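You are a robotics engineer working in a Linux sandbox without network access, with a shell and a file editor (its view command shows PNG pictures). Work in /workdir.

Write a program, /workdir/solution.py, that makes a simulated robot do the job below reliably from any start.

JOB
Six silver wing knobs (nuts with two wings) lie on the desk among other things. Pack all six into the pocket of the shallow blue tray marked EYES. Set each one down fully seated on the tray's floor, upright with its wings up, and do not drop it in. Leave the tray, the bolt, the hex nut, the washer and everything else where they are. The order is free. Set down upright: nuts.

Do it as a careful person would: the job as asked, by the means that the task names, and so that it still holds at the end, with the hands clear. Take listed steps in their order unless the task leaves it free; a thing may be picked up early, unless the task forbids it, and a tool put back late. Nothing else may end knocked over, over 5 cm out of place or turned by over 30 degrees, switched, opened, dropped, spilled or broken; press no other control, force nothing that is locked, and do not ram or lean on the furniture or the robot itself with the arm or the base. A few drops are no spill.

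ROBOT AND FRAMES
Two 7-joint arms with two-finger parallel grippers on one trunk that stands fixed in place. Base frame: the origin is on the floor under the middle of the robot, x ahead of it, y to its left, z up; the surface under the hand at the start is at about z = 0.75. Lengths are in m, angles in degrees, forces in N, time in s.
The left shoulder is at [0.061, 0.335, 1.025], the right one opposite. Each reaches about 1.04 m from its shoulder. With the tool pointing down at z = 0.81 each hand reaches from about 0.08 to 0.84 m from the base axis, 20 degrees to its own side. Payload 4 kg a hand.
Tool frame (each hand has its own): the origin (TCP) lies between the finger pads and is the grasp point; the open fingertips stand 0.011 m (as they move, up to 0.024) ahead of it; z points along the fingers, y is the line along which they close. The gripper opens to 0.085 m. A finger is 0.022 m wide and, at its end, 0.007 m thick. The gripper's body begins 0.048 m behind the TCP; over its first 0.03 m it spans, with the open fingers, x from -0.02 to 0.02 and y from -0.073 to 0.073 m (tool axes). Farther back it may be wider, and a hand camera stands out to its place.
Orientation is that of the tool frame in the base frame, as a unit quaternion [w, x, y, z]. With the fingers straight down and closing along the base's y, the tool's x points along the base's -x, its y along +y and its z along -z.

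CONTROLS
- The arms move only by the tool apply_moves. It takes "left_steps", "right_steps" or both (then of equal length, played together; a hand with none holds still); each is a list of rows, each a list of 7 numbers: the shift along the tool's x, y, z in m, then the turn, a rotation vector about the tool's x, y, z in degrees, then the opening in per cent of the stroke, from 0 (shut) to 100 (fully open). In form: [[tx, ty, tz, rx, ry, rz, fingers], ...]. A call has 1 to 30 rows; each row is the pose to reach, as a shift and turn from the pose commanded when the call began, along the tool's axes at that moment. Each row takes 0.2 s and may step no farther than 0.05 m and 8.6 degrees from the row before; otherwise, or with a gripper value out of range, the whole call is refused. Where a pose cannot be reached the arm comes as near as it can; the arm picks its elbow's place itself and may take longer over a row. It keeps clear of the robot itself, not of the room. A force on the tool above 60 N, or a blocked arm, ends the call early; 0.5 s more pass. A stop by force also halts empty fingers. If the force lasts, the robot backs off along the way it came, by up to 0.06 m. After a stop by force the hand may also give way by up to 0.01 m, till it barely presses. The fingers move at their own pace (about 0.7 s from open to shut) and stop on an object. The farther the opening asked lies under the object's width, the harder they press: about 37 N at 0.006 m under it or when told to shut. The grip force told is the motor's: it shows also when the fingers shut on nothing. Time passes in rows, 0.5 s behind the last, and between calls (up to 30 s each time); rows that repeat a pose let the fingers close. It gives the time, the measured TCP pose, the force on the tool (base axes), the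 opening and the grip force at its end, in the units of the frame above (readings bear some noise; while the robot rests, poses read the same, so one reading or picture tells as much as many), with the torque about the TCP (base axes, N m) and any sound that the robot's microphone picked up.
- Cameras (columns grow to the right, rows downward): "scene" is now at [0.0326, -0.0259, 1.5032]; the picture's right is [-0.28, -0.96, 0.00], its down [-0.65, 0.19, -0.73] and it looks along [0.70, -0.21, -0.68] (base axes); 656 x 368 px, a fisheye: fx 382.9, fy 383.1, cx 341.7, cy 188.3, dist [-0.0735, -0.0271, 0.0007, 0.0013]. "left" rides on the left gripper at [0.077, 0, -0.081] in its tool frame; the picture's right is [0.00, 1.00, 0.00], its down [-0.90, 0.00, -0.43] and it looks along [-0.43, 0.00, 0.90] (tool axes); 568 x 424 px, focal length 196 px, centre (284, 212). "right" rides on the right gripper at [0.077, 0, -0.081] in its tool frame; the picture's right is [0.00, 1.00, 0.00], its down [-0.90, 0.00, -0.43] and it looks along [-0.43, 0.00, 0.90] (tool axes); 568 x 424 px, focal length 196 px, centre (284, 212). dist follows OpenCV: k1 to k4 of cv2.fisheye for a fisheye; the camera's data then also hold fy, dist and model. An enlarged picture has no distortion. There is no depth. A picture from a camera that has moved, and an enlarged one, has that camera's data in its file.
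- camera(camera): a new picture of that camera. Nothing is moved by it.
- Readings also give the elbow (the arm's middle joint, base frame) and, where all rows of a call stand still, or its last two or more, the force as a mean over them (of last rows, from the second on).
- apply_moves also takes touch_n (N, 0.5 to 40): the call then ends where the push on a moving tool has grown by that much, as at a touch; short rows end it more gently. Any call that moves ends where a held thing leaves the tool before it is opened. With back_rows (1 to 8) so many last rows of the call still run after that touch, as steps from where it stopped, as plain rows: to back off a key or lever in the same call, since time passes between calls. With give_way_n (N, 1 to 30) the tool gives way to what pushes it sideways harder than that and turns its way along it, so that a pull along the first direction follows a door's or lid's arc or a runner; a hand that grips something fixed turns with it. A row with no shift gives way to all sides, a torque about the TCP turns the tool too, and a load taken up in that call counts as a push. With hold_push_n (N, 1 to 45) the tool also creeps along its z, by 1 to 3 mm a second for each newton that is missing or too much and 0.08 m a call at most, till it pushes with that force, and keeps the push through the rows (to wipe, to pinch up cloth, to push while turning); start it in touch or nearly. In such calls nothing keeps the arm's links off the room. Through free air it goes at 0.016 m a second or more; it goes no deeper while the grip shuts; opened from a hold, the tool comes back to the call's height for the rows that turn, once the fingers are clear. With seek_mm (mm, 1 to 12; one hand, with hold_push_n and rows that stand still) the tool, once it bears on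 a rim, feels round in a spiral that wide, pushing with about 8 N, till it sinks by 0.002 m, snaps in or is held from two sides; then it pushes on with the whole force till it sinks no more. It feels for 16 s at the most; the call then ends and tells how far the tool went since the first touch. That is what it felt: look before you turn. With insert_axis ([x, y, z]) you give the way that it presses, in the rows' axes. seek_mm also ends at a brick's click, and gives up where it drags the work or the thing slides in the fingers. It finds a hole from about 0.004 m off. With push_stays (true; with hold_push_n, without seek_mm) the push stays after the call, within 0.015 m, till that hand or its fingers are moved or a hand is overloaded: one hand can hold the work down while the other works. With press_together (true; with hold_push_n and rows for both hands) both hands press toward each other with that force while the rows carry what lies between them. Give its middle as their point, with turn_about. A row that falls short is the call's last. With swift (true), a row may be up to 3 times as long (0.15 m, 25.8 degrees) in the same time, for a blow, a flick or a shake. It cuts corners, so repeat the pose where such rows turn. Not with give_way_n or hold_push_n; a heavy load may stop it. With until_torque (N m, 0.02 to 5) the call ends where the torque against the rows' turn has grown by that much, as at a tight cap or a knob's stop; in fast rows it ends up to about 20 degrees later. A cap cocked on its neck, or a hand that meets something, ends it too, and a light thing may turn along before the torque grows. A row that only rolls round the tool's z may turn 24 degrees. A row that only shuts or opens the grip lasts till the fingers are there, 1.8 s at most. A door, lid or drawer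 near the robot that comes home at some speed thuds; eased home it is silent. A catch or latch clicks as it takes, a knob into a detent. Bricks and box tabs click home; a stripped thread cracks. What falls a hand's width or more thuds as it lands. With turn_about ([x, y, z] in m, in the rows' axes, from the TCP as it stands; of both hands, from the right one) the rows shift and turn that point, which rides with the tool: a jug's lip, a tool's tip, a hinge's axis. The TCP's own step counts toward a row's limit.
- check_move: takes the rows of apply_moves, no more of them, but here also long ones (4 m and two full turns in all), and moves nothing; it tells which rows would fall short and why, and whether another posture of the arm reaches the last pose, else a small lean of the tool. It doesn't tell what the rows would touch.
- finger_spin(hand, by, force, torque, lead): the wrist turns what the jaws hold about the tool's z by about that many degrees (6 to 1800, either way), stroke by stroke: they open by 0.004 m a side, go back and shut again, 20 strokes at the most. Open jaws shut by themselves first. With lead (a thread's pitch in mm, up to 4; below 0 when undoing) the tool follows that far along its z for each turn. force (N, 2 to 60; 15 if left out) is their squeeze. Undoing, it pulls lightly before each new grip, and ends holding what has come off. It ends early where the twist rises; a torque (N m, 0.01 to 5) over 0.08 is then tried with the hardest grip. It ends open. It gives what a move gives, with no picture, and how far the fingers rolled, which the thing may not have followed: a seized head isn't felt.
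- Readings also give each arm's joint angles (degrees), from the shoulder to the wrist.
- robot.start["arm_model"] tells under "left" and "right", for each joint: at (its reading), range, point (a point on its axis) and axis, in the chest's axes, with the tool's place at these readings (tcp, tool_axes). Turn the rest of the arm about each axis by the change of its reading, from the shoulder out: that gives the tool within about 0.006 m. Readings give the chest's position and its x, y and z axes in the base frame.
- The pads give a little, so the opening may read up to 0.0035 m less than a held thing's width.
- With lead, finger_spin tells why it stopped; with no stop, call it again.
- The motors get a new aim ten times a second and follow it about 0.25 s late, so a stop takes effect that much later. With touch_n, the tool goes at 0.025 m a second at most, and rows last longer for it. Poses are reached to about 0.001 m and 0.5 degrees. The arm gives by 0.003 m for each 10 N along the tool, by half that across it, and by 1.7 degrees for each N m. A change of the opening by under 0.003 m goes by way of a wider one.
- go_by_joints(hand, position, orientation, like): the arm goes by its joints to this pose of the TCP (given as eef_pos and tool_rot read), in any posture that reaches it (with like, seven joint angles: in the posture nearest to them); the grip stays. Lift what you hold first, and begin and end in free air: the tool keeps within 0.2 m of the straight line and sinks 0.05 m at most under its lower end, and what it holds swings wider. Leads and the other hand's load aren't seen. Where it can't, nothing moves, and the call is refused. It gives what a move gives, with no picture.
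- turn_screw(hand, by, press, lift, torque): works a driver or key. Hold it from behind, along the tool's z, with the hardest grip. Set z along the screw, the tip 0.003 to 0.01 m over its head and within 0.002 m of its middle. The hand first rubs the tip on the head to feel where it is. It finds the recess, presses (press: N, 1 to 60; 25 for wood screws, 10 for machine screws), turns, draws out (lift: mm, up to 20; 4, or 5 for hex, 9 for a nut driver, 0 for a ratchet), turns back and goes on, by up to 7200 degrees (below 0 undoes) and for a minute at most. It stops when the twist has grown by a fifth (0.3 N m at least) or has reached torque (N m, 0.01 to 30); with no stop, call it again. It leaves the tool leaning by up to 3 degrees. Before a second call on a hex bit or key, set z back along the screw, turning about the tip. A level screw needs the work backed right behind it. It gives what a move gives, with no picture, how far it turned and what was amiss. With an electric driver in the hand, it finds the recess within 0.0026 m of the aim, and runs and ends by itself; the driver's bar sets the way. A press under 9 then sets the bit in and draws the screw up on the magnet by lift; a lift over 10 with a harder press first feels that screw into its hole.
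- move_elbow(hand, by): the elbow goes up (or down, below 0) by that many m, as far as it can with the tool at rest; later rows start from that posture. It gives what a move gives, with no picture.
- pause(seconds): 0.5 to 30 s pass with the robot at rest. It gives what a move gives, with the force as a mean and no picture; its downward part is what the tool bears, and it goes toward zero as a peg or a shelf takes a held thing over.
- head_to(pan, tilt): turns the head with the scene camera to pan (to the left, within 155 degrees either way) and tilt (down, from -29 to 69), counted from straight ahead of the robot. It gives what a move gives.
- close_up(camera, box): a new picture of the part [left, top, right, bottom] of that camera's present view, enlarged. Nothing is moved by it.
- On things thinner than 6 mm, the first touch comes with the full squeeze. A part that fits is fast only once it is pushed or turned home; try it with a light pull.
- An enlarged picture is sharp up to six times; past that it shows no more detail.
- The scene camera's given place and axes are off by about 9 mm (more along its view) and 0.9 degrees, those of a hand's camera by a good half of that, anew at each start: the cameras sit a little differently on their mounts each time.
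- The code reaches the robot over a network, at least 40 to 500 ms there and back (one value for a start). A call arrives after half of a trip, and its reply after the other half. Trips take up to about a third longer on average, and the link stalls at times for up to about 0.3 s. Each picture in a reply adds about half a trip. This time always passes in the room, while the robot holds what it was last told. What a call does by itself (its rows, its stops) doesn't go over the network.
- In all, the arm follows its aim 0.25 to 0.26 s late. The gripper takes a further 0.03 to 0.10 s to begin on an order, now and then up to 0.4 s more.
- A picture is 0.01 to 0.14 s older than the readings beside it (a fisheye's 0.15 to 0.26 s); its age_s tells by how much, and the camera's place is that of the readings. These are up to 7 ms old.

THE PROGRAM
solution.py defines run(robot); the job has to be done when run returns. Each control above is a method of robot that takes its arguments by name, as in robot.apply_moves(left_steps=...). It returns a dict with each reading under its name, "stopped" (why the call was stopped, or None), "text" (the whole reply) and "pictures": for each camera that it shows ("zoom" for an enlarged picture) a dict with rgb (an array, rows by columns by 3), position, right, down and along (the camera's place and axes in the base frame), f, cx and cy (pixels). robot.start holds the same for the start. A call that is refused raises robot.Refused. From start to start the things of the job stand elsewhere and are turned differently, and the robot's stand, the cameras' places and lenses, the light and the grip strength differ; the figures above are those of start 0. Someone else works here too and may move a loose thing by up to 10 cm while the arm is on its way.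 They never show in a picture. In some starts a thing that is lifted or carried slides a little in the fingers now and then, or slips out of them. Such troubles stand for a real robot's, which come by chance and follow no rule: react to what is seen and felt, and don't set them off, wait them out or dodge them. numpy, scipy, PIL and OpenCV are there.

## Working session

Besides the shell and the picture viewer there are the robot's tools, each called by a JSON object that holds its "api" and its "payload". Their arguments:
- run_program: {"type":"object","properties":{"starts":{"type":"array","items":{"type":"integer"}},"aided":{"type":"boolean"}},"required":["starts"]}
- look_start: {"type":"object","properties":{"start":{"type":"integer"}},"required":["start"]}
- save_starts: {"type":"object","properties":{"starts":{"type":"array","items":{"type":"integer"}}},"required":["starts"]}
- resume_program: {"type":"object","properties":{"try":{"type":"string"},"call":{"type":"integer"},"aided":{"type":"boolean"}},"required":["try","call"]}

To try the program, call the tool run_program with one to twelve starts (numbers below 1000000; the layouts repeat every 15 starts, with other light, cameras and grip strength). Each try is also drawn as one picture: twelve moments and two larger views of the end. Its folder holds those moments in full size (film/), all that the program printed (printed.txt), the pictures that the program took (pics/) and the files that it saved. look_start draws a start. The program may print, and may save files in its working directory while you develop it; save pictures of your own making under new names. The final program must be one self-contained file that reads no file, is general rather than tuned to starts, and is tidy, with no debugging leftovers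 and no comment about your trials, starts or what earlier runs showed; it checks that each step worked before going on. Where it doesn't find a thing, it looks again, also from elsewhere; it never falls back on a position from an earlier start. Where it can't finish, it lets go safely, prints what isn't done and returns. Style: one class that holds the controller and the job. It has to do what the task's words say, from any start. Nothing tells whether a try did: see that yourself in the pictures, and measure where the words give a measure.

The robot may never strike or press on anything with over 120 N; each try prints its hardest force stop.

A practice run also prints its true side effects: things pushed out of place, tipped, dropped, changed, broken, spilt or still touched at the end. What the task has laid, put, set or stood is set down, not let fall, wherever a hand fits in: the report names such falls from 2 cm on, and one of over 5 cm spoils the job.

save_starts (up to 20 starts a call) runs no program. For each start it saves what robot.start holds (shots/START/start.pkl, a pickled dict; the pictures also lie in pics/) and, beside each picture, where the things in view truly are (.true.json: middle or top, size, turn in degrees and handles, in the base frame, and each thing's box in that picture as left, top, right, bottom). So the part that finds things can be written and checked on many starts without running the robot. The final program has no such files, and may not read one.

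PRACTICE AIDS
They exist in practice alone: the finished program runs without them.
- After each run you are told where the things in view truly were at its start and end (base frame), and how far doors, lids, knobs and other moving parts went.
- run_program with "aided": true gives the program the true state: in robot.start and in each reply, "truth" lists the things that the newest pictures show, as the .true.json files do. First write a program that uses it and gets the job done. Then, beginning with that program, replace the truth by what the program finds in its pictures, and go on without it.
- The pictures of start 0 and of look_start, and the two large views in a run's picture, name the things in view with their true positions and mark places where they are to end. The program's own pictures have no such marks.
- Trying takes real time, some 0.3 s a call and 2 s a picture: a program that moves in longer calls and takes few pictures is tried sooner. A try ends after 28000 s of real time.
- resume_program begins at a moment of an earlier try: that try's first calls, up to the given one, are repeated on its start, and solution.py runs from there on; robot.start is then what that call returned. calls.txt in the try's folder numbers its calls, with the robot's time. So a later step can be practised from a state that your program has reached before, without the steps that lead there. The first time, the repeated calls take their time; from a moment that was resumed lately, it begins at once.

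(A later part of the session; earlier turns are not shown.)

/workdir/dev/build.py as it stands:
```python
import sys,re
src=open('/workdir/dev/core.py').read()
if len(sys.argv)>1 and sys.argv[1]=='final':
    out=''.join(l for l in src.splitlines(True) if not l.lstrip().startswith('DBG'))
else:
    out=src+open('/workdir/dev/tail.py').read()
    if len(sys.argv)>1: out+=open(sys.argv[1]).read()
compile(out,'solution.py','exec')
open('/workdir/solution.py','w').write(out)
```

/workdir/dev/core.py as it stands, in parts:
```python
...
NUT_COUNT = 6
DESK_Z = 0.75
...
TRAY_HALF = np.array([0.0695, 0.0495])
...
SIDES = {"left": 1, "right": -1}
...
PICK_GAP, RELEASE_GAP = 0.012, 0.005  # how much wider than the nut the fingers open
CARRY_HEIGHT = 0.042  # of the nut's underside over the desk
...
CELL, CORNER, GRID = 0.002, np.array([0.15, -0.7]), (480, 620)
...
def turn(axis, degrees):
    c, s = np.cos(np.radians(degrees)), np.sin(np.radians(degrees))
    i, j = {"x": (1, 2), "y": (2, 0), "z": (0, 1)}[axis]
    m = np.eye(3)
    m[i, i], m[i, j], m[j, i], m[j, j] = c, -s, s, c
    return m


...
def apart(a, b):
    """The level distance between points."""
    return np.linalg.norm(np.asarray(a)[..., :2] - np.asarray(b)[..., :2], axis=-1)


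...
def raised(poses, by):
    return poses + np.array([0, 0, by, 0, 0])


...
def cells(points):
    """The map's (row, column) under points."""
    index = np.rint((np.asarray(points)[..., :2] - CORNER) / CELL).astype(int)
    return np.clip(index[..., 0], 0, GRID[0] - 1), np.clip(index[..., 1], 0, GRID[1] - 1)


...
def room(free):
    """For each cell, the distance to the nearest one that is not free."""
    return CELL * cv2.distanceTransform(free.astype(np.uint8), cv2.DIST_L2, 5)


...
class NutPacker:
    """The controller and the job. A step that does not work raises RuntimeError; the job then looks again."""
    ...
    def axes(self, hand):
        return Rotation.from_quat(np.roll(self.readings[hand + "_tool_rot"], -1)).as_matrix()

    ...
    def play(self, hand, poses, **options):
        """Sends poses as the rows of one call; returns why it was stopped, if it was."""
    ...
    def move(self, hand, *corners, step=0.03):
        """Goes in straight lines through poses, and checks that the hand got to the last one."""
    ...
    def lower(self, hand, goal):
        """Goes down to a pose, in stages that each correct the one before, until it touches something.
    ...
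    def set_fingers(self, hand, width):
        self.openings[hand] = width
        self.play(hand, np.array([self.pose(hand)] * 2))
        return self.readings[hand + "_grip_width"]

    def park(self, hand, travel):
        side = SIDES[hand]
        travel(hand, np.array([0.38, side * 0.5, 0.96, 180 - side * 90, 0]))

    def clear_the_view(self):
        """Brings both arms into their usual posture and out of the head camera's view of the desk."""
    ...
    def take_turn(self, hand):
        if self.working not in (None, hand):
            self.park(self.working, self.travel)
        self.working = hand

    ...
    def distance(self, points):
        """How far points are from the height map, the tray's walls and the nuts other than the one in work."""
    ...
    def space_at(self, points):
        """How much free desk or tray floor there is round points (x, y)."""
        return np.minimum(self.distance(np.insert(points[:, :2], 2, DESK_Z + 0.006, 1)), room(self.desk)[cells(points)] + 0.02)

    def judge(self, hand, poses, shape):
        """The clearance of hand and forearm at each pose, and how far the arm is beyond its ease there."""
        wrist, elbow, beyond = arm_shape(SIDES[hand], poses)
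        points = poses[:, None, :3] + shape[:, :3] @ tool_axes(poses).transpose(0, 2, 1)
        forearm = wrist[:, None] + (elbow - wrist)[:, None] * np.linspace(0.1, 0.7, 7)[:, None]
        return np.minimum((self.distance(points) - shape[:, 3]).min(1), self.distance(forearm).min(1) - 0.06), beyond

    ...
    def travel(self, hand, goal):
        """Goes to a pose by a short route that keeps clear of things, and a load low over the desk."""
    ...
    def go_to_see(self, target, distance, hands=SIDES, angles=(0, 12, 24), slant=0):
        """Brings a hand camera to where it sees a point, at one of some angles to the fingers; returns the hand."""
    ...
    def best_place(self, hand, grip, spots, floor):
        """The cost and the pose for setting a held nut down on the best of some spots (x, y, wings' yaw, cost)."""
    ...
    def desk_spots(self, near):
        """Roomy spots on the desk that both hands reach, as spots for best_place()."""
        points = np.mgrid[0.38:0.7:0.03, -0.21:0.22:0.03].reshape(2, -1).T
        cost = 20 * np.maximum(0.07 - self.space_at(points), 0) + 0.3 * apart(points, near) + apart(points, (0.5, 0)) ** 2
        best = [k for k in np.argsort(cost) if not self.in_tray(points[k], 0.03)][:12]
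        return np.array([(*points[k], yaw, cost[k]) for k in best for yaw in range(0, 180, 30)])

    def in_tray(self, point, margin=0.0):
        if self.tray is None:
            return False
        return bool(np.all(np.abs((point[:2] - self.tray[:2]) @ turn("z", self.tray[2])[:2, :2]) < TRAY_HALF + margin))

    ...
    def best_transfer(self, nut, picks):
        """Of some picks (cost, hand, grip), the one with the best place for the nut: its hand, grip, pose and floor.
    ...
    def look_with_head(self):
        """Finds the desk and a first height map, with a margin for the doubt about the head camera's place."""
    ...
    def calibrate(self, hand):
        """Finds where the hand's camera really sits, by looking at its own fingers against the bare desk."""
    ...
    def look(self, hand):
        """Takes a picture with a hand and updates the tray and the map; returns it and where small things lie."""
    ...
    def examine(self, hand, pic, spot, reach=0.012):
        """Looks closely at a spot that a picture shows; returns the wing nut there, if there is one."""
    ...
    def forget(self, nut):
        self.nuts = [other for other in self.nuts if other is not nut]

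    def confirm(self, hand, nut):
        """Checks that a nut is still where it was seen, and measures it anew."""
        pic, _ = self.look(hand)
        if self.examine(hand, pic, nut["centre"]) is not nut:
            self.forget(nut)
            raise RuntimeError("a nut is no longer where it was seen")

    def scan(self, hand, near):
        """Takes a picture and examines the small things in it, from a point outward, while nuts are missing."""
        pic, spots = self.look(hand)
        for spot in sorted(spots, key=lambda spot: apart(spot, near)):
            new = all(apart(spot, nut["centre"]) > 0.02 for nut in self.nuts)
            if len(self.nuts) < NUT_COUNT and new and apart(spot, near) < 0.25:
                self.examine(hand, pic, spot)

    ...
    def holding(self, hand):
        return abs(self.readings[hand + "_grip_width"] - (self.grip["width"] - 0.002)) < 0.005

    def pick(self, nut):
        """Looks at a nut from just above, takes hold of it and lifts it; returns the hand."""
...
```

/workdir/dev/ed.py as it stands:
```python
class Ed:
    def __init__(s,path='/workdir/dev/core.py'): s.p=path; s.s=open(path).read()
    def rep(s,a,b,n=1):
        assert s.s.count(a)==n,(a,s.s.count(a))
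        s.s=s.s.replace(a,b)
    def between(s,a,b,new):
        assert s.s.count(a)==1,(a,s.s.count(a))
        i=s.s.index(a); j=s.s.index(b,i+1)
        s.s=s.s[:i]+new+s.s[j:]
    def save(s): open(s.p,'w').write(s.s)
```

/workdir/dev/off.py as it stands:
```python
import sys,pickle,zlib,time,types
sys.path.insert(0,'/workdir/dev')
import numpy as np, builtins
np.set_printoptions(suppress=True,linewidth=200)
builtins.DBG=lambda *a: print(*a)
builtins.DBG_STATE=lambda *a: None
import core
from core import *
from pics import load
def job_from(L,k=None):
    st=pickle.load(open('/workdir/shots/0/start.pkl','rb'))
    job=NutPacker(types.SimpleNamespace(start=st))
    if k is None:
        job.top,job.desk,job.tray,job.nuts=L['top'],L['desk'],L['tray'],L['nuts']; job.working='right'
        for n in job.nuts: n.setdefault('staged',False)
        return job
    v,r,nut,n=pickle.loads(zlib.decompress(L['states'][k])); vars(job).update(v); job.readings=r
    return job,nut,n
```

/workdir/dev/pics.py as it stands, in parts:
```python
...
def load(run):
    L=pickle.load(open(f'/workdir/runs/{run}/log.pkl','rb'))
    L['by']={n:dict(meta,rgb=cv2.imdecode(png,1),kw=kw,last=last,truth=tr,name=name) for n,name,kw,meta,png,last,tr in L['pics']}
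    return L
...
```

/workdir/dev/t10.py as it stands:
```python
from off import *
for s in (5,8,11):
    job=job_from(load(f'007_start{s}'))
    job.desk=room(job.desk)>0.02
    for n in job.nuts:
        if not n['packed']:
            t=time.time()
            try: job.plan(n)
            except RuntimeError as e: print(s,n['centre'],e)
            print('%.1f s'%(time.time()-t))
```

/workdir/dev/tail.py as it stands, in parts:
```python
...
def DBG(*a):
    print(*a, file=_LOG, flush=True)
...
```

```bash
cd /workdir/dev && python - <<'EOF'
from ed import Ed
e=Ed()
e.rep("TILTS = (0, 10, -10, 17, -17, 24, -24, 31, -31)","TILTS = (0, 10, -10, 17, -17, 24, -24, 31, -31, 38, -38, 45)")
e.rep("np.abs(roll - 180) - 140,","np.abs(roll - 180) - 150,")
e.rep("return cost + 0.1 * np.maximum(1 + beyond / 20, 0) ** 2","return cost + 0.2 * np.maximum(1 + beyond / 25, 0) ** 2")
e.save()
EOF
python t10.py; python - <<'EOF'
import json,glob,numpy as np
for s in range(15):
    T={}
    for f in glob.glob(f'/workdir/shots/{s}/pics/000_*.true.json'):
        t=json.load(open(f))
        for x in (t if isinstance(t,list) else t['things']):
            T[(x['name'],tuple(x['centre']))]=x
    pot=[x for x in T.values() if x['name']=='washer'] or [x for x in T.values() if x['name']=='nut']
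    o=np.array(pot[0]['centre'][:2])-((0.56,-0.26) if pot[0]['name']=='washer' else (0.49,-0.025))
    print(s,np.round(o,2),'tray',[(*np.round(np.array(x['centre'][:2])-o,3).tolist(),x['yaw']) for x in T.values() if x['name']=='eye tray'],[(*np.round(np.array(x['centre'][:2])-o,2).tolist(),int(x['yaw'])%180) for x in T.values() if x['name']=='wing nut'])
EOF
```

```text
  plan [ 0.6202 -0.3389  0.7596] 128 upright right [  0.614  -0.331   0.776 127.677  45.   ] skew 0 -> [  0.645  -0.052   0.776 120.     45.   ] toll 1.2 pick 1.32 place 0.42
0.8 s
  plan [0.648  0.1598 0.7596] 78 upright right [  0.642   0.161   0.779 348.155 -24.   ] skew 90 -> [  0.614   0.12    0.779 360.    -24.   ] toll 1.2 pick 0.50 place 0.35
1.3 s
  plan [ 0.5951 -0.2741  0.7596] 55 upright right [ 0.598 -0.265  0.776 72.176 45.   ] skew 17 -> [  0.613   0.036   0.776 137.     45.   ] toll 1.2 pick 1.90 place 0.43
0.8 s
  plan [ 0.5074 -0.4048  0.7596] 86 upright right [  0.505  -0.405   0.78  356.174 -10.   ] skew 90 -> [  0.439  -0.148   0.78  300.    -10.   ] toll 1.2 pick 0.43 place 0.42
0.7 s
0 [0. 0.] tray [(0.619, -0.095, -69.0)] [(0.62, 0.19, 164), (0.66, 0.07, 85), (0.4, -0.02, 99), (0.51, -0.15, 102), (0.45, -0.29, 108), (0.42, -0.34, 64)]
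1 [-0.05 -0.05] tray [(0.609, -0.054, 136.0)] [(0.42, 0.19, 119), (0.65, 0.17, 9), (0.46, 0.09, 12), (0.53, -0.29, 176), (0.43, -0.03, 121), (0.45, -0.29, 72)]
2 [0.05 0.  ] tray [(0.617, -0.051, -26.0)] [(0.6, 0.2, 125), (0.48, 0.06, 118), (0.51, -0.19, 30), (0.41, 0.14, 104), (0.41, -0.1, 84), (0.44, -0.38, 167)]
3 [-0.05  0.  ] tray [(0.634, -0.04, 99.0)] [(0.56, 0.17, 28), (0.48, 0.22, 146), (0.47, 0.02, 92), (0.44, -0.06, 125), (0.61, -0.2, 7), (0.46, -0.3, 100)]
4 [0.   0.05] tray [(0.626, -0.009, -171.0)] [(0.47, 0.14, 86), (0.52, 0.18, 164), (0.44, 0.08, 26), (0.52, -0.19, 82), (0.44, -0.28, 137), (0.46, -0.15, 59)]
5 [ 0.   -0.05] tray [(0.545, -0.125, -172.0)] [(0.59, 0.13, 5), (0.48, 0.07, 3), (0.41, 0.04, 62), (0.61, 0.05, 151), (0.62, -0.29, 127), (0.51, -0.24, 21)]
6 [ 0.   -0.05] tray [(0.59, -0.03, -90.0)] [(0.57, 0.25, 143), (0.44, 0.03, 63), (0.48, 0.01, 39), (0.41, -0.02, 57), (0.55, -0.16, 81), (0.43, -0.35, 6)]
7 [0.   0.05] tray [(0.602, -0.005, 1.0)] [(0.52, 0.17, 15), (0.62, 0.11, 115), (0.46, -0.14, 88), (0.48, 0.01, 33), (0.4, -0.21, 88), (0.6, -0.18, 2)]
8 [0. 0.] tray [(0.581, -0.051, 103.0)] [(0.65, 0.16, 78), (0.4, 0.1, 112), (0.55, 0.18, 107), (0.48, 0.01, 23), (0.57, -0.22, 12), (0.61, -0.26, 131)]
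9 [0.   0.05] tray [(0.644, 0.014, -86.0)] [(0.57, 0.24, 53), (0.42, 0.09, 45), (0.51, -0.07, 54), (0.46, -0.15, 37), (0.45, -0.37, 144), (0.56, -0.14, 172)]
10 [0.15 0.05] tray [(0.627, -0.038, 115.0)] [(0.66, 0.11, 149), (0.48, 0.14, 149), (0.53, 0.18, 113), (0.5, -0.09, 72), (0.49, -0.16, 108), (0.53, -0.36, 12)]
11 [ 0.   -0.05] tray [(0.596, -0.064, 165.0)] [(0.44, 0.09, 4), (0.6, 0.21, 133), (0.65, 0.06, 61), (0.44, -0.04, 109), (0.51, -0.36, 83), (0.6, -0.22, 55)]
12 [0.05 0.05] tray [(0.641, 0.034, 100.0)] [(0.46, 0.23, 54), (0.66, 0.19, 3), (0.42, 0.05, 123), (0.47, -0.27, 132), (0.46, -0.08, 147), (0.51, -0.38, 140)]
13 [0.05 0.05] tray [(0.645, -0.035, 89.0)] [(0.55, 0.18, 70), (0.47, 0.12, 63), (0.43, -0.04, 62), (0.4, -0.31, 31), (0.5, -0.39, 103), (0.53, -0.15, 77)]
14 [ 0.05 -0.05] tray [(0.64, -0.039, -101.0)] [(0.55, -0.07, 67), (0.65, 0.13, 175), (0.45, 0.01, 132), (0.4, -0.3, 133), (0.49, -0.11, 142), (0.44, -0.17, 35)]
```

```bash
cd /workdir/dev && cp core.py core_v1.py && python - <<'EOF'
from ed import Ed
e=Ed()
e.rep('''POSTURE = [-15, 28, -45, 88, 20, 75, 145]
''','''POSTURE = [-15, 28, -45, 88, 20, 75, 145]
PARKED = {"left": np.array([0.38, 0.5, 0.96, 90, 0]), "right": np.array([0.38, -0.5, 0.96, 270, 0])}
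''')
e.between("    def park(self, hand, travel):","    def clear_the_view","")
e.rep('''            back = np.array([0.4, y, 0.96, yaw + side * 40, 0])
            self.park(hand, lambda hand, pose: self.move(hand, back, pose))
''','''            self.move(hand, np.array([0.4, y, 0.96, yaw + side * 40, 0]), PARKED[hand])
''')
e.rep('''        if self.working not in (None, hand):
            self.park(self.working, self.travel)
''','''        """Makes a hand the working one, or neither of them, and parks the other."""
        if self.working not in (None, hand):
            self.travel(self.working, PARKED[self.working])
''')
e.between("    def space_at(self, points):","    def judge(",'''    def space_at(self, points, height=0.006):
        """How much free room there is round points (x, y) at a height over the desk."""
        return self.distance(np.insert(points[:, :2], 2, DESK_Z + height, 1))

''')
e.between("    def desk_spots(self, near):","    def in_tray(",'''    def desk_spots(self, near):
        """Roomy spots on the desk that both hands reach, as spots for best_place()."""
        points = np.mgrid[0.38:0.7:0.02, -0.2:0.21:0.02].reshape(2, -1).T
        points = points[(room(self.desk)[cells(points)] > 0.03) & ~self.in_tray(points, 0.03)]
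        cost = 20 * np.maximum(0.05 - self.space_at(points), 0) + 10 * np.maximum(0.14 - self.space_at(points, 0.08), 0)
        cost += 0.3 * apart(points, near) + apart(points, (0.5, 0)) ** 2
        return np.array([(*points[k], yaw, cost[k]) for k in np.argsort(cost)[:24:2] for yaw in range(0, 180, 30)])

''')
e.between("    def in_tray(","    def tries(",'''    def in_tray(self, points, margin=0.0):
        if self.tray is None:
            return False
        across = (points[..., :2] - self.tray[:2]) @ turn("z", self.tray[2])[:2, :2]
        return np.all(np.abs(across) < TRAY_HALF + margin, -1)

''')
e.between("    def survey_points(self, hand):","    # --------------------------------------------------------------------------------------------------- job",'''    def visit(self, point, distance, hands=SIDES, slant=0):
        """Scans the desk round a point, if a hand can get a view of it."""
        try:
            self.scan(self.go_to_see(point, distance, hands, slant=slant), point)
        except RuntimeError as trouble:
            print("Skipping a view, as", trouble)

    def survey_points(self, hand):
        """Points from whose views a hand sees its half of the desk."""
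        points = CORNER + CELL * np.argwhere(self.desk)
        front = points[:, 0].min()
        edges = np.percentile(points[points[:, 0] < front + 0.15, 1], (0, 100))
        middle, half = edges.mean(), SIDES[hand] * np.ptp(edges) / 2
        return [(front + 0.08, middle + 0.6 * half), (front + 0.22, middle + 0.3 * half)]

    def survey(self):
        for hand in SIDES:
            self.take_turn(hand)
            self.calibrate(hand)
            self.scan(hand, self.pose(hand))
            for point in self.survey_points(hand):
                self.visit(point, 0.32, [hand])

    def search(self, last_seen, rounds):
        """Looks for missing nuts or the tray: where one was last seen, then all over the desk from other sides."""
        points = [last_seen] * 2 + [p for hand in SIDES for p in self.survey_points(hand)] * rounds
        for k, point in enumerate(points):
            if point is not None and (len(self.nuts) < NUT_COUNT or self.tray is None):
                self.visit(point[:2] + (k > 5) * self.random.normal(0, 0.05, 2), 0.28, slant=20 * (k % 2 or k > 5))

''')
i=e.s.index("    def place(self, hand, nut):")
e.s=e.s[:i]+'''    def hover_over_place(self, hand, nut, tray_too):
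        """Carries the held nut to a place that is still free when seen from just above; returns its pose there."""
        pose, floor = self.best_transfer(nut, [(0, hand, self.grip)], tray_too)[2:]
        for _ in range(4):
            above = raised(pose, CARRY_HEIGHT + DESK_Z - floor)
            self.travel(hand, above)
            self.grip["pose"] = pose
            self.look(hand)
            pose, floor = self.best_transfer(nut, [(0, hand, self.grip)], tray_too)[2:]
            if apart(pose, above) < 0.008 and abs(pose[3] - above[3]) < 15:
                break
        self.travel(hand, raised(pose, CARRY_HEIGHT + DESK_Z - floor))
        return pose

    def let_go(self, hand):
        self.set_fingers(hand, max(self.readings[hand + "_grip_width"] + 0.002, self.grip["width"]) + RELEASE_GAP)
        self.grip = None

    def place(self, hand, nut):
        """Sets the held nut down by touch; returns where it stands. If the tray won't take it, the desk does."""
        for tray_too in (True, True, False, False):
            pose = self.hover_over_place(hand, nut, tray_too)
            above = self.pose(hand)
            short, touched = self.lower(hand, raised(pose, -OVERSHOOT))
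            DBG("  set down", round(short - OVERSHOOT, 4), touched)
            if not self.holding(hand):
                raise RuntimeError("the nut left the fingers")
            if touched and short - OVERSHOOT < 0.009:
                spot = self.pose(hand)[:3] + self.axes(hand) @ self.grip["centre"]
                self.let_go(hand)
                self.move(hand, raised(self.pose(hand), 0.06), step=0.012)
                return spot
            self.move(hand, above, step=0.012)
        raise RuntimeError("the nut did not come down on the floor")

    def transfer(self, nut):
        """Moves one nut and checks, from above, how it stands."""
        was_staged, tries = nut["staged"], self.tries(nut)
        hand = self.pick(nut)
        skew = self.grip["skew"]
        spot = self.place(hand, nut)
        nut.update(centre=spot, yaw=self.pose(hand)[3] - skew, rest="upright")
        self.nuts.append(nut)
        self.target = None
        self.confirm(self.go_to_see(spot, 0.22), nut)
        nut["packed"] = self.in_tray(nut["centre"]) and nut["rest"] == "upright"
        nut["staged"] = not nut["packed"] and nut["rest"] == "upright"
        if not nut["packed"]:
            self.troubles += [nut["centre"].copy()] * (tries + 1 if was_staged else 0)

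    def recover(self):
        """After a failed step: puts back what is held, if anything is, and lifts the hand clear."""
        hand = self.working
        if self.grip:
            if self.readings[hand + "_grip_width"] > 0.002 and self.pose(hand)[2] > self.grip["source"][2] + 0.01:
                try:
                    self.travel(hand, raised(self.grip["source"], CARRY_HEIGHT))
                except RuntimeError as trouble:
                    print("Setting the nut down here, as", trouble)
                self.lower(hand, raised(self.pose(hand), self.grip["source"][2] - self.pose(hand)[2] - OVERSHOOT))
            self.let_go(hand)
        pose = self.pose(hand)
        self.play(hand, np.linspace(pose, raised(pose, max(DESK_Z + 0.09 - pose[2], 0)), 7))

    def next_nut(self):
        """Of the nuts still to do: first those that lie loose in the tray, then those nearest the working hand."""
        todo = [nut for nut in self.nuts if not nut["packed"] and self.tries(nut) < 5]
        side = SIDES[self.working]
        return min(todo, default=None,
                   key=lambda nut: (self.tries(nut) // 2, not self.in_tray(nut["centre"]), -side * nut["centre"][1]))

    def packed(self):
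        return sum(nut["packed"] for nut in self.nuts)

    def inspect(self):
        """Looks into the tray once more; a nut that does not stand there as it should is to do again."""
        hand = self.go_to_see(self.tray, 0.22, angles=(0, 12))
        pic, _ = self.look(hand)
        for nut in list(self.nuts):
            if self.examine(hand, pic, nut["centre"], 0.006) is not nut:
                self.forget(nut)
            nut["packed"] &= self.in_tray(nut["centre"]) and nut["rest"] == "upright"

    def pack(self):
        last_seen = None
        for _ in range(40):
            if self.packed() == NUT_COUNT:
                self.inspect()
                last_seen = self.tray
            self.search(last_seen, 1 if self.next_nut() else 3)
            nut = self.next_nut()
            if nut is None or self.tray is None:
                return
            try:
                self.transfer(nut)
            except (RuntimeError, self.robot.Refused) as trouble:
                print("Looking again, as", trouble)
                DBG("TROUBLE", trouble)
                self.troubles.append(nut["centre"].copy())
                last_seen = self.pose(self.working) if self.grip else nut["centre"]
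                self.recover()
                self.forget(nut)
            self.target = None

    def run(self):
        try:
            self.clear_the_view()
            self.look_with_head()
            self.survey()
            self.pack()
            self.take_turn(None)
        except (RuntimeError, self.robot.Refused) as trouble:
            print("Stopping, as", trouble)
            if self.working:
                self.recover()
        if self.packed() == NUT_COUNT:
            print("All six wing nuts stand upright in the tray.")
        else:
            print(f"Not done: {NUT_COUNT - self.packed()} of the six wing nuts are not set down in the tray.")


def run(robot):
    NutPacker(robot).run()
'''
e.rep("        self.grip = grip\n","        self.grip = dict(grip, source=self.pose(hand))\n")
e.rep("CARRY_HEIGHT = 0.042  # of the nut's underside over the desk\n","CARRY_HEIGHT = 0.042  # of the nut's underside over the desk\nOVERSHOOT = 0.004  # how far below the floor a touch is sought\n")
e.rep("def best_transfer(self, nut, picks):","def best_transfer(self, nut, picks, tray_too=True):")
e.rep('''        if nut["rest"] == "upright":
            destinations +=''','''        if tray_too and nut["rest"] == "upright":
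            destinations +=''')
e.save()
EOF
python t10.py && python build.py
```

```text
  plan [ 0.6202 -0.3389  0.7596] 128 upright right [  0.614  -0.331   0.776 127.677  45.   ] skew 0 -> [  0.42   -0.21    0.776 270.     45.   ] toll 1.2 pick 1.32 place 0.63
0.8 s
  plan [0.648  0.1598 0.7596] 78 upright right [  0.642   0.161   0.779 348.155 -24.   ] skew 90 -> [  0.455  -0.157   0.779 330.    -24.   ] toll 1.2 pick 0.50 place 0.44
1.2 s
  plan [ 0.5951 -0.2741  0.7596] 55 upright right [ 0.598 -0.265  0.776 72.176 45.   ] skew 17 -> [  0.427   0.114   0.776 317.     45.   ] toll 1.2 pick 1.90 place 0.71
0.9 s
  plan [ 0.5074 -0.4048  0.7596] 86 upright right [  0.506  -0.397   0.777 283.174 -38.   ] skew 17 -> [  0.625  -0.138   0.781 271.373 -38.   ] toll 0.0 pick 0.99 place 1.07
0.7 s
```

{"api": "run_program", "payload": {"starts": [32,33,34,35,36,37,38,39,41,43,44,31], "aided": true}}

```text
start 32: the program ran to its end; ended at 426 s after 217 calls; force stops 0; side effects: none; picture: runs/008_start32/film.png
truly, at the start (base frame, m): wing nut middle [0.646, 0.203, 0.76], turned 125.0 degrees; eye tray middle [0.667, -0.051, 0.766], turned -26.0 degrees; wing nut middle [0.534, 0.063, 0.76], turned 117.0 degrees; wing nut middle [0.562, -0.191, 0.76], turned 29.0 degrees; wing nut middle [0.457, 0.141, 0.76], turned -77.0 degrees; wing nut middle [0.462, -0.1, 0.76], turned 84.0 degrees; wing nut middle [0.493, -0.383, 0.76], turned -13.0 degrees; washer middle [0.61, -0.26, 0.751], turned -90.0 degrees; pen pot middle [0.75, -0.25, 0.799], turned -90.0 degrees; bolt middle [0.58, 0.1, 0.759], turned -90.0 degrees; vision computer middle [0.802, -0.41, 0.934], turned -90.0 degrees; nut middle [0.54, -0.025, 0.754], turned -90.0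 degrees; eraser middle [0.78, -0.12, 0.756], turned -90.0 degrees; brass screw eye middle [0.8, 0.15, 0.804], turned -90.0 degrees; brass screw eye middle [0.8, 0.21, 0.804], turned -90.0 degrees; brass screw eye middle [0.8, 0.09, 0.804], turned -90.0 degrees
truly, at the end (base frame, m): wing nut middle [0.709, -0.048, 0.764], turned 64.0 degrees; eye tray middle [0.667, -0.051, 0.766], turned -26.0 degrees; wing nut middle [0.657, -0.07, 0.764], turned 63.0 degrees; wing nut middle [0.69, -0.088, 0.764], turned 63.0 degrees; wing nut middle [0.643, -0.014, 0.764], turned -117.0 degrees; wing nut middle [0.622, -0.056, 0.764], turned 64.0 degrees; wing nut middle [0.676, -0.032, 0.764], turned 63.0 degrees; capture button middle [0.425, 0.63, 0.784], slid to -0.0 (shut 0.0, open 0.002); vision computer middle [0.802, -0.41, 0.934], turned -90.0 degrees
truly, parts that move: capture button slides from 0 (shut) to 2 (open) mm: -0 at the start, -0 to -0 on the way, -0 at the end; vision computer power button slides from 0 (shut) to 2 (open) mm: -0 at the start, -0 to -0 on the way, -0 at the end
Looking again, as a nut is no longer where it was seen
All six wing nuts stand upright in the tray.

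start 33: the program ran to its end; ended at 364 s after 207 calls; force stops 0; side effects: none; picture: runs/008_start33/film.png
truly, at the start (base frame, m): wing nut middle [0.514, 0.166, 0.76], turned 28.0 degrees; eye tray middle [0.584, -0.04, 0.766], turned 99.0 degrees; wing nut middle [0.426, 0.219, 0.76], turned 146.0 degrees; wing nut middle [0.416, 0.018, 0.76], turned -88.0 degrees; wing nut middle [0.385, -0.064, 0.76], turned 125.0 degrees; wing nut middle [0.559, -0.199, 0.76], turned 7.0 degrees; wing nut middle [0.406, -0.303, 0.76], turned 100.0 degrees; vision computer power button middle [0.513, -0.448, 0.977], slid to -0.0 (shut 0.0, open 0.002); brass screw eye middle [0.7, 0.15, 0.804], turned -90.0 degrees; bolt middle [0.48, 0.1, 0.759], turned -90.0 degrees; brass screw eye middle [0.7, 0.21, 0.804], turned -90.0 degrees; brass screw eye middle [0.7, 0.09, 0.804], turned -90.0 degrees; vision computer middle [0.702, -0.41, 0.934], turned -90.0 degrees; washer middle [0.51, -0.26, 0.751], turned -90.0 degrees; test block middle [0.7, 0.15, 0.772], turned -90.0 degrees; pen pot middle [0.65, -0.25, 0.799], turned -90.0 degrees
truly, at the end (base frame, m): wing nut middle [0.57, -0.082, 0.764], turned 9.0 degrees; eye tray middle [0.584, -0.04, 0.766], turned 99.0 degrees; wing nut middle [0.604, -0.001, 0.764], turned -171.0 degrees; wing nut middle [0.611, -0.07, 0.764], turned -170.0 degrees; wing nut middle [0.562, -0.04, 0.764], turned 10.0 degrees; wing nut middle [0.555, -0.004, 0.764], turned 9.0 degrees; wing nut middle [0.606, -0.034, 0.764], turned -171.0 degrees; capture button middle [0.325, 0.63, 0.784], slid to -0.0 (shut 0.0, open 0.002); vision computer middle [0.702, -0.41, 0.934], turned -90.0 degrees; washer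 middle [0.51, -0.26, 0.751], turned -90.0 degrees; pen pot middle [0.65, -0.25, 0.799], turned -90.0 degrees
truly, parts that move: vision computer power button slides from 0 (shut) to 2 (open) mm: -0 at the start, -0 to -0 on the way, -0 at the end; capture button slides from 0 (shut) to 2 (open) mm: -0 at the start, -0 to -0 on the way, -0 at the end
Looking again, as a nut is no longer where it was seen
All six wing nuts stand upright in the tray.

start 34: the program ran to its end; ended at 332 s after 188 calls; force stops 0; side effects: none; picture: runs/008_start34/film.png
truly, at the start (base frame, m): wing nut middle [0.466, 0.191, 0.76], turned 86.0 degrees; eye tray middle [0.626, 0.041, 0.766], turned -171.0 degrees; wing nut middle [0.524, 0.231, 0.76], turned -16.0 degrees; wing nut middle [0.437, 0.131, 0.76], turned -154.0 degrees; wing nut middle [0.515, -0.138, 0.76], turned -98.0 degrees; wing nut middle [0.436, -0.234, 0.76], turned -43.0 degrees; wing nut middle [0.461, -0.1, 0.76], turned 59.0 degrees; bolt middle [0.53, 0.15, 0.759], turned -90.0 degrees; nut middle [0.49, 0.025, 0.754], turned -90.0 degrees; brass screw eye middle [0.75, 0.2, 0.804], turned -90.0 degrees; brass screw eye middle [0.75, 0.14, 0.804], turned -90.0 degrees; brass screw eye middle [0.75, 0.26, 0.804], turned -90.0 degrees; test block middle [0.75, 0.2, 0.772], turned -90.0 degrees; vision computer power button middle [0.563, -0.398, 0.977], slid to -0.0 (shut 0.0, open 0.002); washer middle [0.56, -0.21, 0.751], turned -90.0 degrees; pen pot middle [0.7, -0.2, 0.799], turned -90.0 degrees
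truly, at the end (base frame, m): wing nut middle [0.66, 0.07, 0.764], turned 100.0 degrees; eye tray middle [0.627, 0.041, 0.766], turned -171.0 degrees; wing nut middle [0.668, 0.027, 0.764], turned 100.0 degrees; wing nut middle [0.588, 0.057, 0.764], turned -80.0 degrees; wing nut middle [0.621, 0.063, 0.764], turned -80.0 degrees; wing nut middle [0.633, 0.018, 0.764], turned -81.0 degrees; wing nut middle [0.595, 0.015, 0.764], turned 99.0 degrees; capture button middle [0.375, 0.68, 0.784], slid to -0.0 (shut 0.0, open 0.002); vision computer middle [0.752, -0.36, 0.934], turned -90.0 degrees; bolt middle [0.53, 0.15, 0.759], turned -90.0 degrees
truly, parts that move: vision computer power button slides from 0 (shut) to 2 (open) mm: -0 at the start, -0 to -0 on the way, -0 at the end; capture button slides from 0 (shut) to 2 (open) mm: -0 at the start, -0 to -0 on the way, -0 at the end
All six wing nuts stand upright in the tray.

start 35: the program ran to its end; ended at 358 s after 180 calls; force stops 0; side effects: none; picture: runs/008_start35/film.png
truly, at the start (base frame, m): wing nut middle [0.591, 0.084, 0.76], turned 5.0 degrees; eye tray middle [0.545, -0.175, 0.766], turned -172.0 degrees; wing nut middle [0.478, 0.021, 0.76], turned -177.0 degrees; wing nut middle [0.414, -0.01, 0.76], turned 62.0 degrees; wing nut middle [0.607, 0.003, 0.76], turned -29.0 degrees; wing nut middle [0.621, -0.339, 0.76], turned -53.0 degrees; wing nut middle [0.51, -0.291, 0.76], turned 21.0 degrees; washer middle [0.56, -0.31, 0.751], turned -90.0 degrees; pen pot middle [0.7, -0.3, 0.799], turned -90.0 degrees; vision computer middle [0.752, -0.46, 0.934], turned -90.0 degrees; bolt middle [0.53, 0.05, 0.759], turned -90.0 degrees; nut middle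 [0.49, -0.075, 0.754], turned -90.0 degrees; eraser middle [0.73, -0.17, 0.756], turned -90.0 degrees; brass screw eye middle [0.75, 0.1, 0.804], turned -90.0 degrees; brass screw eye middle [0.75, 0.04, 0.804], turned -90.0 degrees; brass screw eye middle [0.75, 0.16, 0.804], turned -90.0 degrees
truly, at the end (base frame, m): wing nut middle [0.512, -0.203, 0.764], turned 98.0 degrees; eye tray middle [0.545, -0.175, 0.766], turned -172.0 degrees; wing nut middle [0.549, -0.199, 0.764], turned 99.0 degrees; wing nut middle [0.585, -0.192, 0.764], turned 98.0 degrees; wing nut middle [0.579, -0.148, 0.764], turned -82.0 degrees; wing nut middle [0.621, -0.339, 0.76], turned -53.0 degrees; capture button middle [0.375, 0.58, 0.784], slid to -0.0 (shut 0.0, open 0.002); washer middle [0.56, -0.31, 0.751], turned -90.0 degrees; vision computer middle [0.752, -0.46, 0.934], turned -90.0 degrees; pen pot middle [0.7, -0.3, 0.799], turned -90.0 degrees
truly, parts that move: capture button slides from 0 (shut) to 2 (open) mm: -0 at the start, -0 to -0 on the way, -0 at the end; vision computer power button slides from 0 (shut) to 2 (open) mm: -0 at the start, -0 to -0 on the way, -0 at the end
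Looking again, as no grip and place suit a nut
Looking again, as no grip and place suit a nut
Looking again, as no grip and place suit a nut
Looking again, as no grip and place suit a nut
Looking again, as no grip and place suit a nut
Not done: 1 of the six wing nuts are not set down in the tray.

start 36: the program ran to its end; ended at 446 s after 248 calls; force stops 0; side effects: none; picture: runs/008_start36/film.png
truly, at the start (base frame, m): wing nut middle [0.571, 0.198, 0.76], turned 143.0 degrees; eye tray middle [0.59, -0.08, 0.766], turned -90.0 degrees; wing nut middle [0.438, -0.017, 0.76], turned -117.0 degrees; wing nut middle [0.483, -0.036, 0.76], turned -141.0 degrees; wing nut middle [0.414, -0.074, 0.76], turned 57.0 degrees; wing nut middle [0.547, -0.208, 0.76], turned 81.0 degrees; wing nut middle [0.427, -0.404, 0.76], turned -174.0 degrees; washer middle [0.56, -0.31, 0.751], turned -90.0 degrees; bolt middle [0.53, 0.05, 0.759], turned -90.0 degrees; nut middle [0.49, -0.075, 0.754], turned -90.0 degrees; pen pot middle [0.7, -0.3, 0.799], turned -90.0 degrees; vision computer middle [0.752, -0.46, 0.934], turned -90.0 degrees; brass screw eye middle [0.75, 0.04, 0.804], turned -90.0 degrees; brass screw eye middle [0.75, 0.1, 0.804], turned -90.0 degrees; eraser middle [0.73, -0.17, 0.756], turned -90.0 degrees; brass screw eye middle [0.75, 0.16, 0.804], turned -90.0 degrees
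truly, at the end (base frame, m): wing nut middle [0.609, -0.117, 0.764], turned 180.0 degrees; eye tray middle [0.59, -0.08, 0.766], turned -90.0 degrees; wing nut middle [0.569, -0.044, 0.764], turned 180.0 degrees; wing nut middle [0.613, -0.044, 0.764], turned -174.0 degrees; wing nut middle [0.569, -0.116, 0.764], turned 0.0 degrees; wing nut middle [0.568, -0.08, 0.764], turned -17.0 degrees; wing nut middle [0.614, -0.081, 0.764], turned 180.0 degrees; capture button middle [0.375, 0.58, 0.784], slid to -0.0 (shut 0.0, open 0.002); washer middle [0.56, -0.31, 0.751], turned -90.0 degrees; vision computer middle [0.752, -0.46, 0.934], turned -90.0 degrees; pen pot middle [0.7, -0.3, 0.799], turned -90.0 degrees
truly, parts that move: capture button slides from 0 (shut) to 2 (open) mm: -0 at the start, -0 to -0 on the way, -0 at the end; vision computer power button slides from 0 (shut) to 2 (open) mm: -0 at the start, -0 to -0 on the way, -0 at the end
Looking again, as the fingers did not close on the nut as they should
All six wing nuts stand upright in the tray.

start 37: the program ran to its end; ended at 415 s after 238 calls; force stops 0; side effects: none; picture: runs/008_start37/film.png
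truly, at the start (base frame, m): wing nut middle [0.519, 0.221, 0.76], turned -165.0 degrees; eye tray middle [0.602, 0.045, 0.766], turned 2.0 degrees; wing nut middle [0.616, 0.158, 0.76], turned -64.0 degrees; wing nut middle [0.455, -0.091, 0.76], turned -92.0 degrees; wing nut middle [0.483, 0.064, 0.76], turned 33.0 degrees; wing nut middle [0.404, -0.162, 0.76], turned 88.0 degrees; wing nut middle [0.604, -0.129, 0.76], turned 2.0 degrees; washer middle [0.56, -0.21, 0.751], turned -90.0 degrees; bolt middle [0.53, 0.15, 0.759], turned -90.0 degrees; pen pot middle [0.7, -0.2, 0.799], turned -90.0 degrees; nut middle [0.49, 0.025, 0.754], turned -90.0 degrees; brass screw eye middle [0.75, 0.2, 0.804], turned -90.0 degrees; brass screw eye middle [0.75, 0.26, 0.804], turned -90.0 degrees; vision computer middle [0.752, -0.36, 0.934], turned -90.0 degrees; brass screw eye middle [0.75, 0.14, 0.804], turned -90.0 degrees; eraser middle [0.73, -0.07, 0.756], turned -90.0 degrees
truly, at the end (base frame, m): wing nut middle [0.641, 0.022, 0.764], turned -87.0 degrees; eye tray middle [0.602, 0.045, 0.766], turned 1.0 degrees; wing nut middle [0.639, 0.068, 0.764], turned -88.0 degrees; wing nut middle [0.601, 0.067, 0.764], turned -89.0 degrees; wing nut middle [0.566, 0.02, 0.764], turned 79.0 degrees; wing nut middle [0.566, 0.065, 0.764], turned 92.0 degrees; wing nut middle [0.602, 0.023, 0.764], turned 92.0 degrees; capture button middle [0.375, 0.68, 0.784], slid to -0.0 (shut 0.0, open 0.002); vision computer middle [0.752, -0.36, 0.934], turned -90.0 degrees; bolt middle [0.53, 0.15, 0.759], turned -90.0 degrees
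truly, parts that move: capture button slides from 0 (shut) to 2 (open) mm: -0 at the start, -0 to -0 on the way, -0 at the end; vision computer power button slides from 0 (shut) to 2 (open) mm: -0 at the start, -0 to -0 on the way, -0 at the end
Looking again, as no grip and place suit a nut
Looking again, as no grip and place suit a nut
All six wing nuts stand upright in the tray.

start 38: the program ran to its end; ended at 446 s after 246 calls; force stops 0; side effects: none; picture: runs/008_start38/film.png
truly, at the start (base frame, m): wing nut middle [0.649, 0.16, 0.76], turned 78.0 degrees; eye tray middle [0.581, -0.051, 0.766], turned 103.0 degrees; wing nut middle [0.397, 0.098, 0.76], turned 112.0 degrees; wing nut middle [0.55, 0.185, 0.76], turned 107.0 degrees; wing nut middle [0.476, 0.013, 0.76], turned -157.0 degrees; wing nut middle [0.567, -0.217, 0.76], turned 12.0 degrees; wing nut middle [0.609, -0.265, 0.76], turned 131.0 degrees; washer middle [0.56, -0.26, 0.751], turned -90.0 degrees; nut middle [0.49, -0.025, 0.754], turned -90.0 degrees; pen pot middle [0.7, -0.25, 0.799], turned -90.0 degrees; bolt middle [0.53, 0.1, 0.759], turned -90.0 degrees; eraser middle [0.73, -0.12, 0.756], turned -90.0 degrees; brass screw eye middle [0.75, 0.21, 0.804], turned -90.0 degrees; brass screw eye middle [0.75, 0.15, 0.804], turned -90.0 degrees; vision computer middle [0.752, -0.41, 0.934], turned -90.0 degrees; brass screw eye middle [0.75, 0.09, 0.804], turned -90.0 degrees
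truly, at the end (base frame, m): wing nut middle [0.55, -0.019, 0.764], turned 13.0 degrees; eye tray middle [0.582, -0.051, 0.766], turned 103.0 degrees; wing nut middle [0.61, -0.081, 0.764], turned 13.0 degrees; wing nut middle [0.57, -0.091, 0.764], turned -166.0 degrees; wing nut middle [0.56, -0.057, 0.764], turned -179.0 degrees; wing nut middle [0.601, -0.046, 0.764], turned 13.0 degrees; wing nut middle [0.593, -0.009, 0.764], turned -167.0 degrees; capture button middle [0.375, 0.63, 0.784], slid to -0.0 (shut 0.0, open 0.002); washer middle [0.56, -0.26, 0.751], turned -90.0 degrees; vision computer middle [0.752, -0.41, 0.934], turned -90.0 degrees; pen pot middle [0.7, -0.25, 0.799], turned -90.0 degrees
truly, parts that move: capture button slides from 0 (shut) to 2 (open) mm: -0 at the start, -0 to -0 on the way, -0 at the end; vision computer power button slides from 0 (shut) to 2 (open) mm: -0 at the start, -0 to -0 on the way, -0 at the end
All six wing nuts stand upright in the tray.

start 39: the program ran to its end; ended at 359 s after 187 calls; force stops 0; side effects: none; picture: runs/008_start39/film.png
truly, at the start (base frame, m): wing nut middle [0.57, 0.287, 0.76], turned 53.0 degrees; eye tray middle [0.644, 0.064, 0.766], turned -86.0 degrees; wing nut middle [0.42, 0.145, 0.76], turned 45.0 degrees; wing nut middle [0.512, -0.021, 0.76], turned -126.0 degrees; wing nut middle [0.46, -0.104, 0.76], turned -143.0 degrees; wing nut middle [0.453, -0.319, 0.76], turned -36.0 degrees; wing nut middle [0.565, -0.085, 0.76], turned -8.0 degrees; washer middle [0.56, -0.21, 0.751], turned -90.0 degrees; pen pot middle [0.7, -0.2, 0.799], turned -90.0 degrees; vision computer middle [0.752, -0.36, 0.934], turned -90.0 degrees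; bolt middle [0.53, 0.15, 0.759], turned -90.0 degrees; brass screw eye middle [0.75, 0.26, 0.804], turned -90.0 degrees; brass screw eye middle [0.75, 0.2, 0.804], turned -90.0 degrees; brass screw eye middle [0.75, 0.14, 0.804], turned -90.0 degrees; eraser middle [0.73, -0.07, 0.756], turned -90.0 degrees; test block middle [0.75, 0.2, 0.772], turned -90.0 degrees
truly, at the end (base frame, m): wing nut middle [0.663, 0.103, 0.764], turned 3.0 degrees; eye tray middle [0.644, 0.064, 0.766], turned -86.0 degrees; wing nut middle [0.665, 0.065, 0.764], turned 15.0 degrees; wing nut middle [0.62, 0.1, 0.764], turned -175.0 degrees; wing nut middle [0.623, 0.026, 0.764], turned -177.0 degrees; wing nut middle [0.623, 0.064, 0.764], turned 5.0 degrees; wing nut middle [0.668, 0.028, 0.764], turned 3.0 degrees; capture button middle [0.375, 0.68, 0.784], slid to -0.0 (shut 0.0, open 0.002); vision computer middle [0.752, -0.36, 0.934], turned -90.0 degrees; washer middle [0.56, -0.21, 0.751], turned -90.0 degrees; bolt middle [0.53, 0.15, 0.759], turned -90.0 degrees
truly, parts that move: capture button slides from 0 (shut) to 2 (open) mm: -0 at the start, -0 to -0 on the way, -0 at the end; vision computer power button slides from 0 (shut) to 2 (open) mm: -0 at the start, -0 to -0 on the way, -0 at the end
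All six wing nuts stand upright in the tray.

start 41: the program ran to its end; ended at 541 s after 246 calls; force stops 0; side effects: none; picture: runs/008_start41/film.png
truly, at the start (base frame, m): wing nut middle [0.442, 0.038, 0.76], turned 4.0 degrees; eye tray middle [0.596, -0.114, 0.766], turned 165.0 degrees; wing nut middle [0.602, 0.164, 0.76], turned -47.0 degrees; wing nut middle [0.653, 0.012, 0.76], turned 61.0 degrees; wing nut middle [0.435, -0.086, 0.76], turned 109.0 degrees; wing nut middle [0.508, -0.405, 0.76], turned 83.0 degrees; wing nut middle [0.595, -0.274, 0.76], turned 55.0 degrees; vision computer power button middle [0.563, -0.498, 0.977], slid to -0.0 (shut 0.0, open 0.002); washer middle [0.56, -0.31, 0.751], turned -90.0 degrees; pen pot middle [0.7, -0.3, 0.799], turned -90.0 degrees; vision computer middle [0.752, -0.46, 0.934], turned -90.0 degrees; bolt middle [0.53, 0.05, 0.759], turned -90.0 degrees; eraser middle [0.73, -0.17, 0.756], turned -90.0 degrees; nut middle [0.49, -0.075, 0.754], turned -90.0 degrees; brass screw eye middle [0.75, 0.1, 0.804], turned -90.0 degrees; brass screw eye middle [0.75, 0.04, 0.804], turned -90.0 degrees
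truly, at the end (base frame, m): wing nut middle [0.638, -0.104, 0.764], turned 75.0 degrees; eye tray middle [0.596, -0.114, 0.766], turned 165.0 degrees; wing nut middle [0.555, -0.125, 0.764], turned -94.0 degrees; wing nut middle [0.567, -0.083, 0.764], turned 75.0 degrees; wing nut middle [0.602, -0.094, 0.764], turned 75.0 degrees; wing nut middle [0.625, -0.146, 0.764], turned -105.0 degrees; wing nut middle [0.59, -0.137, 0.764], turned 75.0 degrees; capture button middle [0.375, 0.58, 0.784], slid to -0.0 (shut 0.0, open 0.002); washer middle [0.56, -0.31, 0.751], turned -90.0 degrees; vision computer middle [0.752, -0.46, 0.934], turned -90.0 degrees; pen pot middle [0.7, -0.3, 0.799], turned -90.0 degrees
truly, parts that move: vision computer power button slides from 0 (shut) to 2 (open) mm: -0 at the start, -0 to -0 on the way, -0 at the end; capture button slides from 0 (shut) to 2 (open) mm: -0 at the start, -0 to -0 on the way, -0 at the end
Looking again, as no grip and place suit a nut
Looking again, as no grip and place suit a nut
Looking again, as no grip and place suit a nut
All six wing nuts stand upright in the tray.

start 43: the program ran to its end; ended at 429 s after 240 calls; force stops 0; side effects: none; picture: runs/008_start43/film.png
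truly, at the start (base frame, m): wing nut middle [0.604, 0.234, 0.76], turned 70.0 degrees; eye tray middle [0.695, 0.015, 0.766], turned 89.0 degrees; wing nut middle [0.522, 0.175, 0.76], turned -117.0 degrees; wing nut middle [0.482, 0.013, 0.76], turned -118.0 degrees; wing nut middle [0.45, -0.256, 0.76], turned -149.0 degrees; wing nut middle [0.55, -0.341, 0.76], turned 103.0 degrees; wing nut middle [0.583, -0.098, 0.76], turned -103.0 degrees; bolt middle [0.58, 0.15, 0.759], turned -90.0 degrees; nut middle [0.54, 0.025, 0.754], turned -90.0 degrees; brass screw eye middle [0.8, 0.14, 0.804], turned -90.0 degrees; brass screw eye middle [0.8, 0.2, 0.804], turned -90.0 degrees; washer middle [0.61, -0.21, 0.751], turned -90.0 degrees; brass screw eye middle [0.8, 0.26, 0.804], turned -90.0 degrees; test block middle [0.8, 0.2, 0.772], turned -90.0 degrees; vision computer middle [0.802, -0.36, 0.934], turned -90.0 degrees; pen pot middle [0.75, -0.2, 0.799], turned -90.0 degrees
truly, at the end (base frame, m): wing nut middle [0.716, -0.024, 0.764], turned -2.0 degrees; eye tray middle [0.695, 0.015, 0.766], turned 89.0 degrees; wing nut middle [0.72, 0.05, 0.764], turned 179.0 degrees; wing nut middle [0.676, 0.052, 0.764], turned 178.0 degrees; wing nut middle [0.672, 0.015, 0.764], turned 178.0 degrees; wing nut middle [0.717, 0.012, 0.764], turned 168.0 degrees; wing nut middle [0.673, -0.022, 0.764], turned 178.0 degrees; capture button middle [0.425, 0.68, 0.784], slid to -0.0 (shut 0.0, open 0.002); vision computer middle [0.802, -0.36, 0.934], turned -90.0 degrees; bolt middle [0.58, 0.15, 0.759], turned -90.0 degrees
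truly, parts that move: vision computer power button slides from 0 (shut) to 2 (open) mm: -0 at the start, -0 to -0 on the way, -0 at the end; capture button slides from 0 (shut) to 2 (open) mm: -0 at the start, -0 to -0 on the way, -0 at the end
Looking again, as no grip and place suit a nut
Looking again, as no grip and place suit a nut
All six wing nuts stand upright in the tray.

start 44: the program ran to its end; ended at 357 s after 197 calls; force stops 0; side effects: none; picture: runs/008_start44/film.png
truly, at the start (base frame, m): wing nut middle [0.597, -0.12, 0.76], turned -113.0 degrees; eye tray middle [0.69, -0.089, 0.766], turned -101.0 degrees; wing nut middle [0.699, 0.077, 0.76], turned -6.0 degrees; wing nut middle [0.498, -0.036, 0.76], turned 131.0 degrees; wing nut middle [0.45, -0.352, 0.76], turned 133.0 degrees; wing nut middle [0.536, -0.161, 0.76], turned 142.0 degrees; wing nut middle [0.487, -0.218, 0.76], turned -145.0 degrees; bolt middle [0.58, 0.05, 0.759], turned -90.0 degrees; nut middle [0.54, -0.075, 0.754], turned -90.0 degrees; brass screw eye middle [0.8, 0.1, 0.804], turned -90.0 degrees; brass screw eye middle [0.8, 0.16, 0.804], turned -90.0 degrees; brass screw eye middle [0.8, 0.04, 0.804], turned -90.0 degrees; washer middle [0.61, -0.31, 0.751], turned -90.0 degrees; test block middle [0.8, 0.1, 0.772], turned -90.0 degrees; vision computer middle [0.802, -0.46, 0.934], turned -90.0 degrees; pen pot middle [0.75, -0.3, 0.799], turned -90.0 degrees
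truly, at the end (base frame, m): wing nut middle [0.675, -0.048, 0.764], turned 169.0 degrees; eye tray middle [0.69, -0.089, 0.766], turned -101.0 degrees; wing nut middle [0.713, -0.094, 0.764], turned -11.0 degrees; wing nut middle [0.72, -0.057, 0.764], turned 157.0 degrees; wing nut middle [0.668, -0.085, 0.764], turned 169.0 degrees; wing nut middle [0.661, -0.121, 0.764], turned 169.0 degrees; wing nut middle [0.706, -0.129, 0.764], turned 169.0 degrees; capture button middle [0.425, 0.58, 0.784], slid to -0.0 (shut 0.0, open 0.002); washer middle [0.61, -0.31, 0.751], turned -90.0 degrees; vision computer middle [0.802, -0.46, 0.934], turned -90.0 degrees
truly, parts that move: capture button slides from 0 (shut) to 2 (open) mm: -0 at the start, -0 to -0 on the way, -0 at the end; vision computer power button slides from 0 (shut) to 2 (open) mm: -0 at the start, -0 to -0 on the way, -0 at the end
Looking again, as a nut is no longer where it was seen
All six wing nuts stand upright in the tray.

start 31: the program ran to its end; ended at 386 s after 205 calls; force stops 0; side effects: none; picture: runs/008_start31/film.png
truly, at the start (base frame, m): wing nut middle [0.37, 0.141, 0.76], turned 119.0 degrees; eye tray middle [0.559, -0.104, 0.766], turned 136.0 degrees; wing nut middle [0.6, 0.119, 0.76], turned 9.0 degrees; wing nut middle [0.408, 0.037, 0.76], turned 12.0 degrees; wing nut middle [0.481, -0.341, 0.76], turned -4.0 degrees; wing nut middle [0.379, -0.076, 0.76], turned -58.0 degrees; wing nut middle [0.403, -0.342, 0.76], turned -107.0 degrees; vision computer power button middle [0.513, -0.498, 0.977], slid to -0.0 (shut 0.0, open 0.002); washer middle [0.51, -0.31, 0.751], turned -90.0 degrees; vision computer middle [0.702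, -0.46, 0.934], turned -90.0 degrees; brass screw eye middle [0.7, 0.16, 0.804], turned -90.0 degrees; brass screw eye middle [0.7, 0.1, 0.804], turned -90.0 degrees; pen pot middle [0.65, -0.3, 0.799], turned -90.0 degrees; bolt middle [0.48, 0.05, 0.759], turned -90.0 degrees; brass screw eye middle [0.7, 0.04, 0.804], turned -90.0 degrees; test block middle [0.7, 0.1, 0.772], turned -90.0 degrees
truly, at the end (base frame, m): wing nut middle [0.546, -0.064, 0.764], turned 33.0 degrees; eye tray middle [0.559, -0.104, 0.766], turned 136.0 degrees; wing nut middle [0.57, -0.146, 0.764], turned -134.0 degrees; wing nut middle [0.601, -0.115, 0.764], turned 45.0 degrees; wing nut middle [0.517, -0.093, 0.764], turned -134.0 degrees; wing nut middle [0.542, -0.121, 0.764], turned -134.0 degrees; wing nut middle [0.572, -0.085, 0.764], turned -135.0 degrees; vision computer power button middle [0.513, -0.498, 0.977], slid to -0.0 (shut 0.0, open 0.002); capture button middle [0.325, 0.58, 0.784], slid to -0.0 (shut 0.0, open 0.002); washer middle [0.51, -0.31, 0.751], turned -90.0 degrees; vision computer middle [0.702, -0.46, 0.934], turned -90.0 degrees; pen pot middle [0.65, -0.3, 0.799], turned -90.0 degrees; peg stand middle [0.544, 0.847, 0.792], turned -76.0 degrees
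truly, parts that move: vision computer power button slides from 0 (shut) to 2 (open) mm: -0 at the start, -0 to -0 on the way, -0 at the end; capture button slides from 0 (shut) to 2 (open) mm: -0 at the start, -0 to -0 on the way, -0 at the end
Looking again, as no grip and place suit a nut
All six wing nuts stand upright in the tray.
```

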